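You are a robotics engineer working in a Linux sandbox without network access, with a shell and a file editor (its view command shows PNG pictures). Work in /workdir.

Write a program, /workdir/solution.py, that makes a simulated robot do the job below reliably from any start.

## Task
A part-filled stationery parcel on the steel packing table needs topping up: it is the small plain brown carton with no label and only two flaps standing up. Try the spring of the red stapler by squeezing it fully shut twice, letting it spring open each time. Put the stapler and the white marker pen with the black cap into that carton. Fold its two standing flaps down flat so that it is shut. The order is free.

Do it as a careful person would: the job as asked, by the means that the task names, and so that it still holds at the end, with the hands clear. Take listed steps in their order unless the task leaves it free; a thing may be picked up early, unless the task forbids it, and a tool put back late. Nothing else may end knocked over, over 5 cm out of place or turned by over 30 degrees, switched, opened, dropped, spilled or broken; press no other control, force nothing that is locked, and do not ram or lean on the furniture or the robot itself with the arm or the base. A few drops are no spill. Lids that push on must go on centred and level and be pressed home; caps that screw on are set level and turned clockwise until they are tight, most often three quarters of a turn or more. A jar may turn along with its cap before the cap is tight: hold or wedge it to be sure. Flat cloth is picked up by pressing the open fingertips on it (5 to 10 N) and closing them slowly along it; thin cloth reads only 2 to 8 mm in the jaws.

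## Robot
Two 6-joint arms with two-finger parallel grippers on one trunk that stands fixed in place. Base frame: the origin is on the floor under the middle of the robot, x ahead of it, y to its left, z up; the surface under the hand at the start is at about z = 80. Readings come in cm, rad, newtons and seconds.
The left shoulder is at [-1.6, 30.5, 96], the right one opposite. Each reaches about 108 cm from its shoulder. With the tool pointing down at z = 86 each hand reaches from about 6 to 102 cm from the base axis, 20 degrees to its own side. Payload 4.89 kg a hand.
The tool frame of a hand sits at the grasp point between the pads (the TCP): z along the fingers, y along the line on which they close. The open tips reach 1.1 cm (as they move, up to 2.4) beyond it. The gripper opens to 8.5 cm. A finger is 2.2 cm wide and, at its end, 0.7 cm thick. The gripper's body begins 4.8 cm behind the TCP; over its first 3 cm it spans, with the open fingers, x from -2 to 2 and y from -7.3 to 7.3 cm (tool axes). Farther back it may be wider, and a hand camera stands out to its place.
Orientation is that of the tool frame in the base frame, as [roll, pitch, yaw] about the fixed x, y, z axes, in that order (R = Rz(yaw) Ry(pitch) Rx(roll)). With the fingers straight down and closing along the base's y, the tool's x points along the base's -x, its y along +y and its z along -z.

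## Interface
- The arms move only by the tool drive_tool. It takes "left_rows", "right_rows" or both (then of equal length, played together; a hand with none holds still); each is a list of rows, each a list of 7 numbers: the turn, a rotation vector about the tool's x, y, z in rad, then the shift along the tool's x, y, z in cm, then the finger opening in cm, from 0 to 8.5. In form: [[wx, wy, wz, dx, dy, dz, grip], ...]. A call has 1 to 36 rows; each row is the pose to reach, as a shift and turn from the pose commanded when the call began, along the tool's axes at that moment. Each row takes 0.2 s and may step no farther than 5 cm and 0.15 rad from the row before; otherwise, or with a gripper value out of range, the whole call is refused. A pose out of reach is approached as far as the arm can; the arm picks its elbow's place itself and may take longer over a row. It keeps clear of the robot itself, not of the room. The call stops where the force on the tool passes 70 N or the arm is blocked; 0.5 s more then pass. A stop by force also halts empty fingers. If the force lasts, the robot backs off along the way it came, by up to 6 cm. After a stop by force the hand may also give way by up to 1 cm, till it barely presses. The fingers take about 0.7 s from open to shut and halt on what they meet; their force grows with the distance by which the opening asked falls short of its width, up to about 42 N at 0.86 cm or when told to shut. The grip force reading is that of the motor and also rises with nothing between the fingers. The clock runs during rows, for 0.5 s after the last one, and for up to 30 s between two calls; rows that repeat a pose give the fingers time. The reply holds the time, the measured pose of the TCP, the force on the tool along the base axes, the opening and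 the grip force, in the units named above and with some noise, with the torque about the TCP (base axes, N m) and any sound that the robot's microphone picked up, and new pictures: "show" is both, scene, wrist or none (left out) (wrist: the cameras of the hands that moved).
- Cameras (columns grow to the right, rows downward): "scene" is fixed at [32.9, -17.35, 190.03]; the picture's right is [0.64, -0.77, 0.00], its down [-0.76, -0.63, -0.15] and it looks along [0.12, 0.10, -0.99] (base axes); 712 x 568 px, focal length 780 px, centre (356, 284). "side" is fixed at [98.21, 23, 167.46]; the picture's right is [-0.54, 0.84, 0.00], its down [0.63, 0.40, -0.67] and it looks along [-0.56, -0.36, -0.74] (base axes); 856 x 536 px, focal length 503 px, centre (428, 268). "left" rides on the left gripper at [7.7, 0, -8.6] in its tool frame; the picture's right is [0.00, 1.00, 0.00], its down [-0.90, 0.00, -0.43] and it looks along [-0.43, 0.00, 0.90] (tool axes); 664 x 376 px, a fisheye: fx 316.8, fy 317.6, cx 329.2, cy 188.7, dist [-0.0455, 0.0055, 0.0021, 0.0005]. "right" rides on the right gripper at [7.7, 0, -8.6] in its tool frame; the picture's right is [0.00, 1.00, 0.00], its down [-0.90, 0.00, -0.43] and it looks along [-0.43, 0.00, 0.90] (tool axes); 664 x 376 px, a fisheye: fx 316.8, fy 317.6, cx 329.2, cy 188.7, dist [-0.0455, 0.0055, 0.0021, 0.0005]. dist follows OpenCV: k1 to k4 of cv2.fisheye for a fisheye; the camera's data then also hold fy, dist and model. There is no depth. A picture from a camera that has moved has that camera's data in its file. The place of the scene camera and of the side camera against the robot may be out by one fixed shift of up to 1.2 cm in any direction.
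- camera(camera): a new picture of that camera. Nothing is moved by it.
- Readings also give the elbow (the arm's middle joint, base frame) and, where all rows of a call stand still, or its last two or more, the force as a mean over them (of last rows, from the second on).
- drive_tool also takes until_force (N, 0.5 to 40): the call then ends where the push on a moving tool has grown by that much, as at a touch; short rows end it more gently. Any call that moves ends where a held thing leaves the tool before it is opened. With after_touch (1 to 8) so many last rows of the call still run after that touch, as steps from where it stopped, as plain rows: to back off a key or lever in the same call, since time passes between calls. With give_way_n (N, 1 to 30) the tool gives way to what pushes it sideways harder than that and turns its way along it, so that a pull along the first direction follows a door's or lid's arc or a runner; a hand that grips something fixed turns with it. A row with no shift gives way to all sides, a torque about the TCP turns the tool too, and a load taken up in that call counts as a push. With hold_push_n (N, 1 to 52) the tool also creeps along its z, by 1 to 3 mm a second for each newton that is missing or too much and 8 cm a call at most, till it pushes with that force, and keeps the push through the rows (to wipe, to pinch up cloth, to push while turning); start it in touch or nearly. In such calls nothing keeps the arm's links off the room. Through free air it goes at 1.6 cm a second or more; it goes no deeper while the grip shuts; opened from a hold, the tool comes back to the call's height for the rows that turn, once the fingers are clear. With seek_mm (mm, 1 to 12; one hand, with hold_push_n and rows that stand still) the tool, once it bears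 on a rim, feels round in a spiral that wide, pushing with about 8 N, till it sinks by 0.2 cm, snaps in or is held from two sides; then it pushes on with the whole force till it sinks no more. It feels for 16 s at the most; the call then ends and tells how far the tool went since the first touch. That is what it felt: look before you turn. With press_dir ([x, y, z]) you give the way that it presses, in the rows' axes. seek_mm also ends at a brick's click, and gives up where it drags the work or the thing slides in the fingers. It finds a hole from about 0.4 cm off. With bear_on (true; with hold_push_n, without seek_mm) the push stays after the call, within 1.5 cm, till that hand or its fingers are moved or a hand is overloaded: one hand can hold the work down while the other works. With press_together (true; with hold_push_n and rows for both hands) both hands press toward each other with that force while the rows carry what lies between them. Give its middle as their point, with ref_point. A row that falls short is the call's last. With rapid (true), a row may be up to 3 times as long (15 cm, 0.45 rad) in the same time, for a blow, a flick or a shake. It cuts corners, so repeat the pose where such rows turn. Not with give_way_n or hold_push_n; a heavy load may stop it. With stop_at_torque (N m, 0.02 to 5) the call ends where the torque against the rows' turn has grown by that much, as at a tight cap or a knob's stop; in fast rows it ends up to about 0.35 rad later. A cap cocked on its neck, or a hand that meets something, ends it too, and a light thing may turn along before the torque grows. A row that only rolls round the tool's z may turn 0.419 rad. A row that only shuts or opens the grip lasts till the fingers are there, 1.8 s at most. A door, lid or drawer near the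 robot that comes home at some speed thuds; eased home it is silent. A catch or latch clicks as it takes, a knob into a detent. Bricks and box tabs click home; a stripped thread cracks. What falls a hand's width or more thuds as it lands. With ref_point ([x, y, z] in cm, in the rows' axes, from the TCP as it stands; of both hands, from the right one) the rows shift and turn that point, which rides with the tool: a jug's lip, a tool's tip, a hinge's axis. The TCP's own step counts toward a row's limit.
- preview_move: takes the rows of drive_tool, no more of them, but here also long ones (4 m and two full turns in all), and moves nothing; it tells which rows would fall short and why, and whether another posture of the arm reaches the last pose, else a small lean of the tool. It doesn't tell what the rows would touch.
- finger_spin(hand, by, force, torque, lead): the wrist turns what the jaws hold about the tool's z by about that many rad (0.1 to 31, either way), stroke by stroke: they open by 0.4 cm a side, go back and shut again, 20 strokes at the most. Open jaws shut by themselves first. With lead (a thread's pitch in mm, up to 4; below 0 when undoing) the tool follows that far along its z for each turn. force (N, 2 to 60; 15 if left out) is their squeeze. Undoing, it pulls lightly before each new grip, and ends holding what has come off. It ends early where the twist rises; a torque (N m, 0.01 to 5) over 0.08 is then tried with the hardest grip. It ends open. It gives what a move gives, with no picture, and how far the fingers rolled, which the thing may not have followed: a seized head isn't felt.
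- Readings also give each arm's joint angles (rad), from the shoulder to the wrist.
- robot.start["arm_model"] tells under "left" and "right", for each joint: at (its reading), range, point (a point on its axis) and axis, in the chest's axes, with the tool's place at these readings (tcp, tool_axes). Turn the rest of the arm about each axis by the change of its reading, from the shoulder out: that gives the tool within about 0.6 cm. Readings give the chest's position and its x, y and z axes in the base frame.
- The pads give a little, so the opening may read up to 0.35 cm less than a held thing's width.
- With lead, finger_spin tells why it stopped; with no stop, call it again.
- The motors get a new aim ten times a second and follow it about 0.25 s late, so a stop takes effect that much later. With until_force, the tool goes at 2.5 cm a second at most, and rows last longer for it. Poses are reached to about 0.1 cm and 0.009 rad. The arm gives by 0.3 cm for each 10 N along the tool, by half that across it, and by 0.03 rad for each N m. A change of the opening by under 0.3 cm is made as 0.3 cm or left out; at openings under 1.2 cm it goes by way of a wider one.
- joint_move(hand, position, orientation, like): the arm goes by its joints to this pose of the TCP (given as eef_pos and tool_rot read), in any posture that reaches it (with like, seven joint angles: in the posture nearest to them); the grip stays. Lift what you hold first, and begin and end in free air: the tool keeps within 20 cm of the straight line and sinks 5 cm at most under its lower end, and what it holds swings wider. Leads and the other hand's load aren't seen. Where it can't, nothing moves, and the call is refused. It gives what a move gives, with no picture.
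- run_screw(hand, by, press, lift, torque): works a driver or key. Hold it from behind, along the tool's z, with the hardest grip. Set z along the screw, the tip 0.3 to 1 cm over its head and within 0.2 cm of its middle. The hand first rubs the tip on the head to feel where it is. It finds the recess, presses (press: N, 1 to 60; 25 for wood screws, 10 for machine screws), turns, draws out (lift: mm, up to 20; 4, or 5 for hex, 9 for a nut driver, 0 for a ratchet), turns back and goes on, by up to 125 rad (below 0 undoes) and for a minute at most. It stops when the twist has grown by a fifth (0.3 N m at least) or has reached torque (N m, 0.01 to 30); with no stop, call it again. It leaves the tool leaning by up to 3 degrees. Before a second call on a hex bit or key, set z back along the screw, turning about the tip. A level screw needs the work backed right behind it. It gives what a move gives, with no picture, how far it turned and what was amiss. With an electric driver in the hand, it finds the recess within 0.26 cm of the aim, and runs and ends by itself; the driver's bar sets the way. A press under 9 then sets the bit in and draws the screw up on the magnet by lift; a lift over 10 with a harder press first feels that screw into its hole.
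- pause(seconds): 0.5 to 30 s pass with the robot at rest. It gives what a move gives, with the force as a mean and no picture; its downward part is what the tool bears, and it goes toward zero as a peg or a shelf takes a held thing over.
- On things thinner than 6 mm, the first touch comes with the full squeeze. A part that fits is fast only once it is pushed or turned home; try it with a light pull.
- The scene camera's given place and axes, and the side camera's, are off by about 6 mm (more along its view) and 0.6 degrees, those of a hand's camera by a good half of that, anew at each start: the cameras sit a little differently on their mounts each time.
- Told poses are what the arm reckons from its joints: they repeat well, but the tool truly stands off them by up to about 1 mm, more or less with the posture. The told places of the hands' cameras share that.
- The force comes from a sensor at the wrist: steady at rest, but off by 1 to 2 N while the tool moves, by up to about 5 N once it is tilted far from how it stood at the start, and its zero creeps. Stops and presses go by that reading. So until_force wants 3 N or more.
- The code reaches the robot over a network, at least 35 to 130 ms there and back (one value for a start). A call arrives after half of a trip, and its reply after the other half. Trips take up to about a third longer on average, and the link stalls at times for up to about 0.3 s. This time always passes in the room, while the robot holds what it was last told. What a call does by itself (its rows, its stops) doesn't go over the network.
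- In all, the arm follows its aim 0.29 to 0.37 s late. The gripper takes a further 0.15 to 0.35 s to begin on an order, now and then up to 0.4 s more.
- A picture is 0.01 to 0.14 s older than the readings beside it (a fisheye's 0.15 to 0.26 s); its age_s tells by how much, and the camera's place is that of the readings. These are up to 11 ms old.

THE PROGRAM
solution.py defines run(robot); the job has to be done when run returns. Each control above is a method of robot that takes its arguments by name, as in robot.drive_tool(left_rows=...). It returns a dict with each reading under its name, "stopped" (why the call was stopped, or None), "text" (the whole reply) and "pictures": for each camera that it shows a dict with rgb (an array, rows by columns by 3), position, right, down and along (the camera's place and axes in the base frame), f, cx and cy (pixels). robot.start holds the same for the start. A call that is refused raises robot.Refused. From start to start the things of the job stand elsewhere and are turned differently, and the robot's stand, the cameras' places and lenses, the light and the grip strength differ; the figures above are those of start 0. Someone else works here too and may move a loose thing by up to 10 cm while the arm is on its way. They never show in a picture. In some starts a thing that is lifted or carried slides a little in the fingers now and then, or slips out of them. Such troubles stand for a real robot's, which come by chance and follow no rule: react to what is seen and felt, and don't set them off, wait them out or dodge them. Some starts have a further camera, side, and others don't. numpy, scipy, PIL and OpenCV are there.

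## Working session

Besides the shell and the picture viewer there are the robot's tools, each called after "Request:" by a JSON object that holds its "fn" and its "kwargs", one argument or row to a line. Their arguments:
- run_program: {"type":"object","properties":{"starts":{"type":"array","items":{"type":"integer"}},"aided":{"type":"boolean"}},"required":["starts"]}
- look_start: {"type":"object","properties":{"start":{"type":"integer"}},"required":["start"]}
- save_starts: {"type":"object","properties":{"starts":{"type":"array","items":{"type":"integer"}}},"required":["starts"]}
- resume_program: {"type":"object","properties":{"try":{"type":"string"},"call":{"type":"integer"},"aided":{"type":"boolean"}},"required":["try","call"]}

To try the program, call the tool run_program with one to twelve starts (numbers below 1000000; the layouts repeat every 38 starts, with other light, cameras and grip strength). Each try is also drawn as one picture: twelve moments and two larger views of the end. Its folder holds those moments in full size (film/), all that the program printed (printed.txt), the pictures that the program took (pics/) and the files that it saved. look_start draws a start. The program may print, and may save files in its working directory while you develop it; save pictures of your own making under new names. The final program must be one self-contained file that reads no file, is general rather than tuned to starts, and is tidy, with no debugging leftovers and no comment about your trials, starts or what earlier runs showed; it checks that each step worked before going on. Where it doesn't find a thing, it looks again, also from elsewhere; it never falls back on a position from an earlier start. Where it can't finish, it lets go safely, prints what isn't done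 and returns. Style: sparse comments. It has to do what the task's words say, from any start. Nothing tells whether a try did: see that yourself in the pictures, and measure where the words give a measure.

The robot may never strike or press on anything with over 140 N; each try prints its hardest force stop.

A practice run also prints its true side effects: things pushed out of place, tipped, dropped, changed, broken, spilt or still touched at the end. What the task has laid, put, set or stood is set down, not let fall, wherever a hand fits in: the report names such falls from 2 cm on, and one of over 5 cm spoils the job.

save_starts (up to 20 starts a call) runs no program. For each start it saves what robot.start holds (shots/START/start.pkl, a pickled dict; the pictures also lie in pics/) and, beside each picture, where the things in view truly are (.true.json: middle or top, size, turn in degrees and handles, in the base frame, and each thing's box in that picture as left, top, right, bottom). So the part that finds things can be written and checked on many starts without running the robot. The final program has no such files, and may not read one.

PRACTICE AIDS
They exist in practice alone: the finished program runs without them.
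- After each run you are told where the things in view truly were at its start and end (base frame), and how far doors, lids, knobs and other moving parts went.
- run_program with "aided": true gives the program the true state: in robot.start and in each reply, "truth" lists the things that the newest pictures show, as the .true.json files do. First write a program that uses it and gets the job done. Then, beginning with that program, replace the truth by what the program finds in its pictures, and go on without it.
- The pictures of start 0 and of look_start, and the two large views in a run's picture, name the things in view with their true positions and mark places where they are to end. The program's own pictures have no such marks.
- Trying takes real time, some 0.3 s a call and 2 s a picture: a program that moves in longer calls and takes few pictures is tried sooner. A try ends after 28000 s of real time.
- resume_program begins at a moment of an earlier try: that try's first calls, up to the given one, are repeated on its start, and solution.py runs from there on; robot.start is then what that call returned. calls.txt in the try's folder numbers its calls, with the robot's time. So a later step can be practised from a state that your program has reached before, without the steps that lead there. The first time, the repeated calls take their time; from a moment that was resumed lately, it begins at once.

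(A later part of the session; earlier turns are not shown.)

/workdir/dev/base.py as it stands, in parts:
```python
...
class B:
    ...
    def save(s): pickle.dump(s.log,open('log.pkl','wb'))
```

View /tmp/m.png

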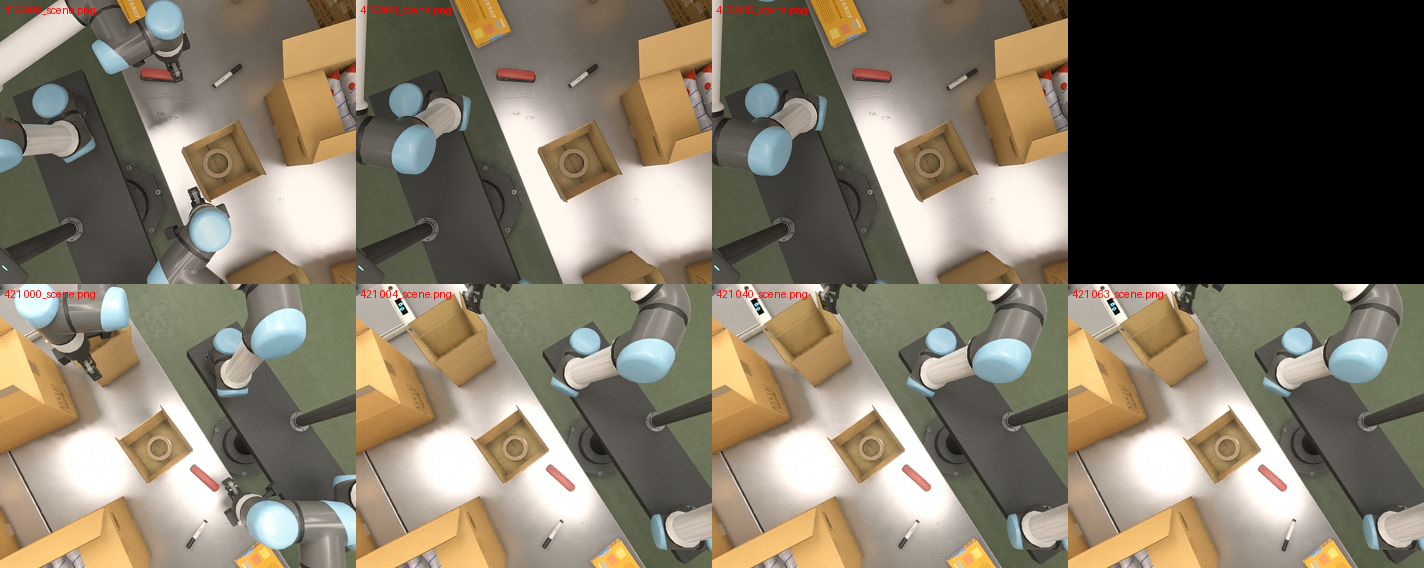

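View /tmp/ends.png

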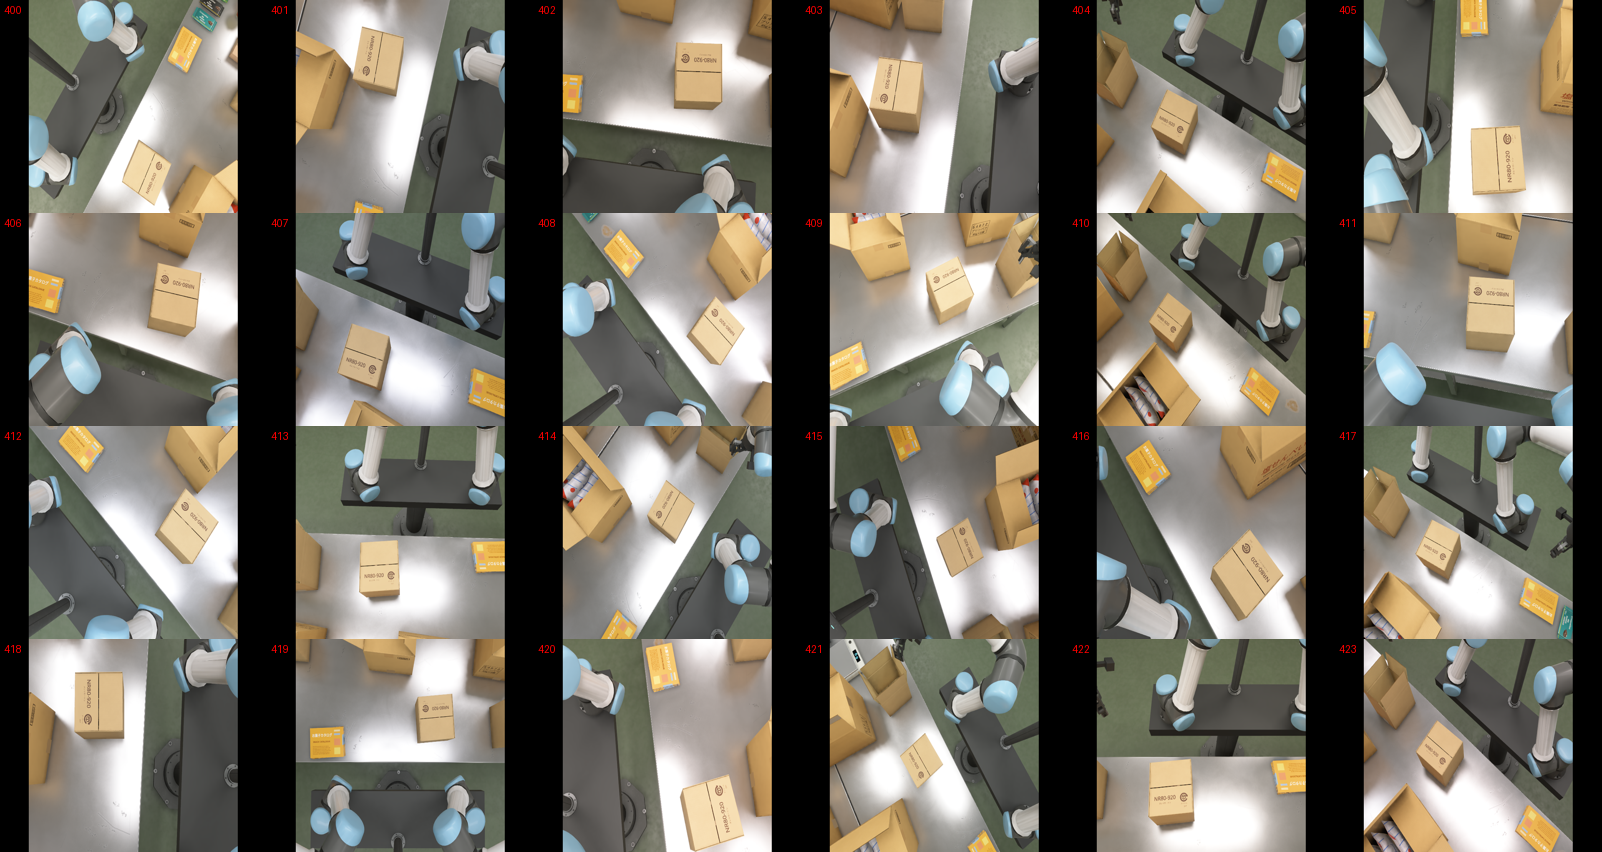

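```bash
cd /workdir/runs; for s in 406 408; do echo == $s; awk '{printf "%s:%s%s ", $1, $2, ($4=="drive_tool"?"":substr($4,1,1))}' 033_start$s/calls.txt | cut -c1-900; echo; ls 033_start$s/pics/*.png | xargs -n1 basename | sed 's/.png//' | tr '\n' ' '; echo; done
python3 - <<'E'
from PIL import Image, ImageDraw
import glob
fs=['034_start419/pics/%s_left.png'%n for n in ('054','057','062','074')]+['033_start411/pics/%s_left.png'%n for n in ('031','041','043','063')]+['033_start401/pics/%s.png'%n for n in ('059_right','067_right','082_left','122_left')]
W,H=498,282
m=Image.new('RGB',(4*W,3*H))
for i,f in enumerate(fs):
    im=Image.open(f).convert('RGB').resize((W,H)); ImageDraw.Draw(im).text((60,4),f[9:12]+f[-14:],fill=(255,0,0)); m.paste(im,((i%4)*W,(i//4)*H))
m.save('/tmp/m.png')
E
sed -n '/def close_in/,/return/p' ../solution.py | head -40
```

```text
== 406
1:4.2 2:9.2 3:9.3c 4:9.5c 5:14.3 6:18.1 7:18.2c 8:22.7 9:26.4 10:26.5c 11:34.1 12:37.7 13:37.8c 14:41.7 15:45.4 16:45.5c 17:50.8 18:50.9c 19:55.9 20:59.9 21:60.0c 22:93.7 23:97.3 24:97.4c 25:101.6 26:101.8c 27:104.2 28:108.5 29:108.6c 30:112.5 31:116.2 32:116.4c 33:126.5 34:130.6 35:130.7c 36:135.0 37:135.1c 38:138.5 39:141.0 40:143.8 41:149.9 42:154.9 43:155.0c 44:161.8 45:165.2 46:167.5 47:172.3 48:174.8 49:174.9c 50:188.1 51:192.4 52:192.5c 53:196.8 54:196.9c 55:200.1 56:202.7 57:205.4 58:215.9 59:220.2 60:223.5 61:228.9 62:230.4 63:233.2 64:234.3p 65:236.6 66:237.7p 67:240.6 68:243.3 69:244.4p 70:246.8 71:247.9p 72:250.4 73:252.0 74:255.1 75:259.3 76:262.7 77:268.8 78:273.4 79:273.5c 80:280.3 81:283.8 82:286.1 83:290.9 84:293.8 85:294.0c 86:300.2 87:306.1 88:314.3 89:317.4 90:320.6 91:324.1 92:332.4 93:335.6 94:338.7 95:343.2 96:343.3c 97:348.3 98:352.0 99:352.2c 100:357.2 101:360.9 

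000_left 000_right 000_scene 000_side 004_scene 005_side 009_right 013_right 017_left 021_left 024_left 028_left 032_left 035_left 039_left 043_left 047_left 050_left 058_left 066_left 070_left 072_left 103_left 110_left 123_right 127_right 
== 408
1:5.1 2:8.6 3:8.7c 4:8.9c 5:14.0 6:14.1c 7:18.7 8:22.4 9:22.5c 10:28.2 11:31.7 12:36.5 13:40.6 14:40.6c 15:45.3 16:49.0 17:49.1c 18:53.7 19:53.8c 20:57.6 21:61.3 22:61.4c 23:97.0 24:97.0c 25:101.3 26:101.4c 27:104.5 28:107.0 29:109.7 30:116.7 31:116.8c 32:123.5 33:127.0 34:129.1 35:133.8 36:136.3 37:136.4c 38:149.8 39:154.6 40:154.7c 41:158.7 42:158.7c 43:160.9 44:164.0 45:164.1c 46:167.9 47:171.7 48:171.8c 49:187.3 50:190.7 51:190.7c 52:194.9 53:195.1c 54:198.5 55:200.8 56:203.5 57:212.6 58:215.9 59:221.7 60:226.4 61:231.9 62:233.4 63:235.9 64:237.0p 65:239.3 66:240.4p 67:243.3 68:246.0 69:247.1p 70:249.4 71:250.5p 72:253.0 73:254.1 74:257.2 75:262.7 76:267.5 77:272.5 78:276.2 79:276.3c 80:282.9 81:286.2 82:288.5 83:293.2 84:295.7 85:295.8c 86:300.2 87:303.9 88:309.7 89:318.3 90:321.3 91:324.4 92:326.7 93:335.0 94:338.0 95:341.1 96:345.0 97:345.0c 98:348.9 99:352.6 100:352.7c 101:357.2 

000_left 000_right 000_scene 000_side 004_scene 005_side 008_right 012_right 019_left 023_left 026_left 030_left 033_left 035_left 042_left 050_left 054_left 057_left 060_left 064_left 068_left 070_left 102_left 109_left 124_right 127_right 
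    def close_in(self, hand, thing, grasp, gap):
        """Hover just over the grasp, looking twice on the way; False if that failed or the thing has moved."""
        self.engage(hand)
        position, rotation = compose(self.places[thing], grasp)
        if not self.travel(hand, (position + 11 * UP, rotation)):
            self.mishaps[hand] += 1
            return False
```

View /tmp/m.png

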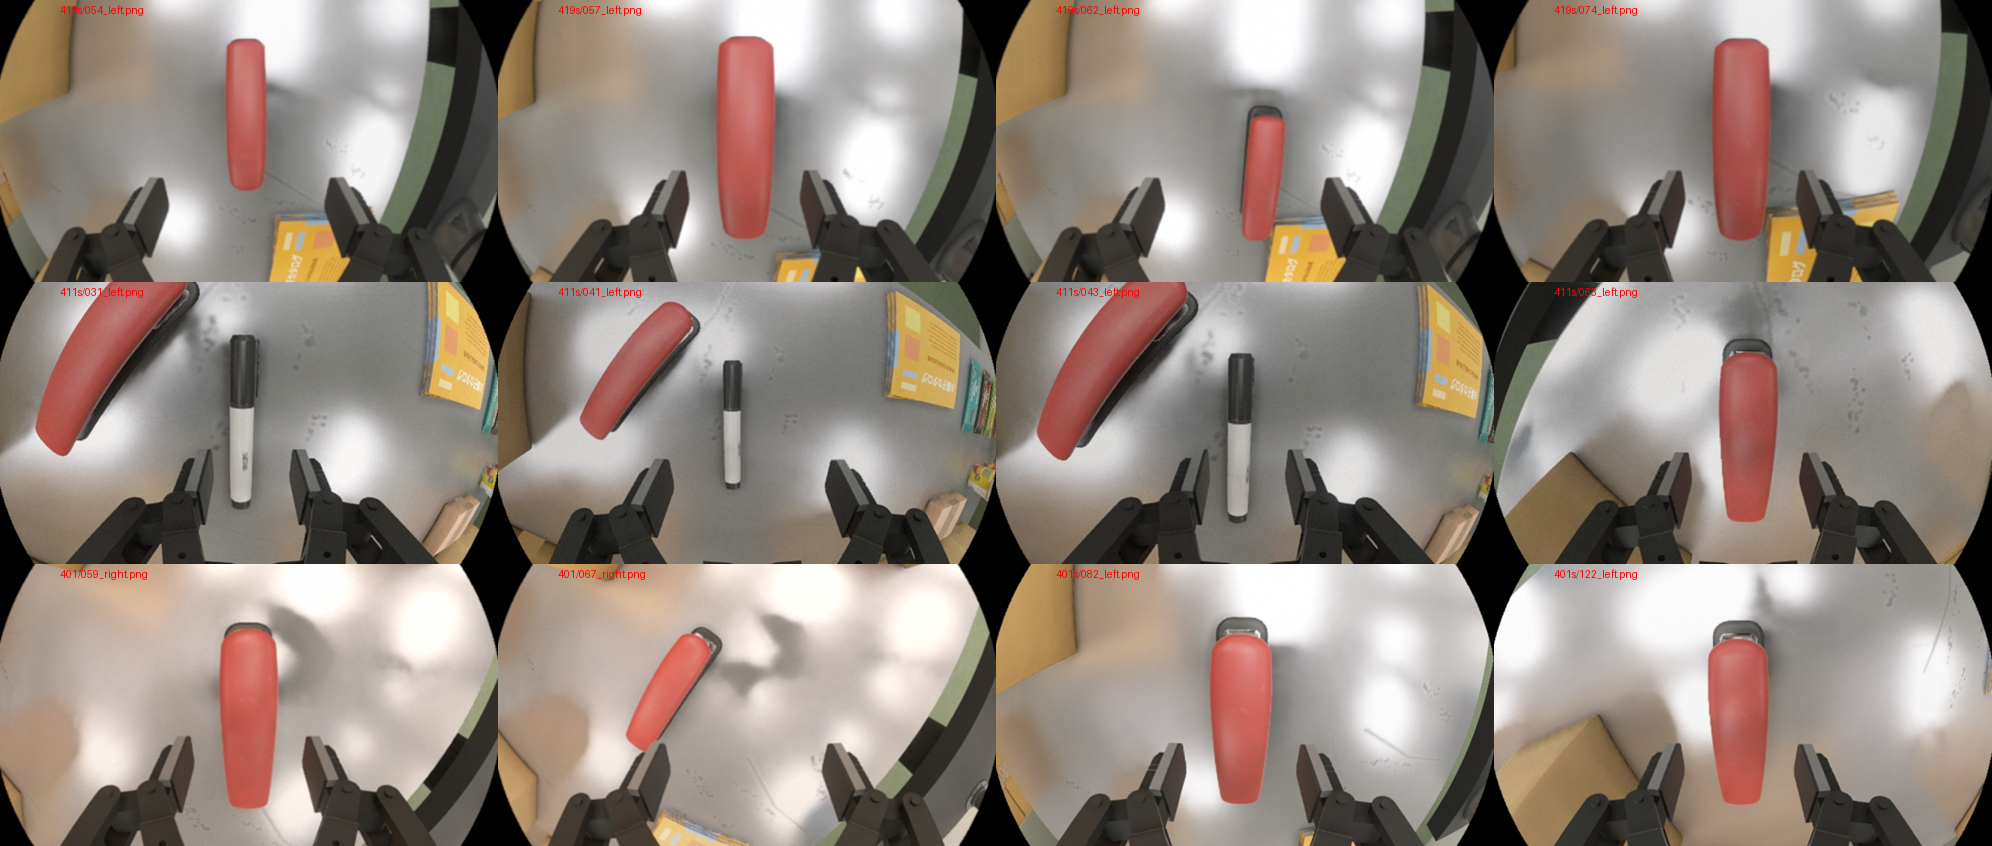

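```bash
cd /workdir; cmp solution.py runs/034_start423/solution.py && cmp solution.py runs/033_start400/solution.py && echo same; grep -n "^import\|^from\|print(\|open(\|truth\|sleep" solution.py; grep -n "#" solution.py | cut -c1-150; grep -niE "start [0-9]|trial|debug|todo:" solution.py
```

```text
same
5:from itertools import product
7:import cv2
8:import numpy as np
9:from scipy import ndimage
10:from scipy.spatial.transform import Rotation, Slerp
1374:        print(f"The {thing.name} left the hand at the carton and is nowhere on the table; it is taken to lie hidden inside.")
1445:            print("Trouble:", trouble)
1447:    print("Not done: " + ", ".join(undone) if undone else "Done.")
26:# ---------------------------------------------------------------- geometry
95:# ---------------------------------------------------------------- the robot's shape
172:# ---------------------------------------------------------------- the things
274:# ---------------------------------------------------------------- seeing
298:        # What is clipped to white is brighter than it reads.
654:        # Glare may be cardboard, and small patches of other colours are labels or goods in a carton.
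676:# ---------------------------------------------------------------- moving
840:# ---------------------------------------------------------------- finding
938:                    # Taken end for end, a sloping top seems turned between the two views.
1002:# ---------------------------------------------------------------- the job
1035:    # -- choosing a hand and a grasp
1063:        # Where no lane is free, the thing is rather to rest on the one packed before it than to graze the carton.
1112:                # The nose is to stay free for the other hand.
1152:    # -- squeezing
1183:            # The held half stays where it is, so the jaws shut on a middle nearer to it.
1217:            # Should it slip, it is to fall a short way, and far from the table's edge and from the carton.
1250:    # -- packing
1349:        # Leaning fingers first slide up in their own plane, so as not to brush the thing.
1402:    # -- folding
```

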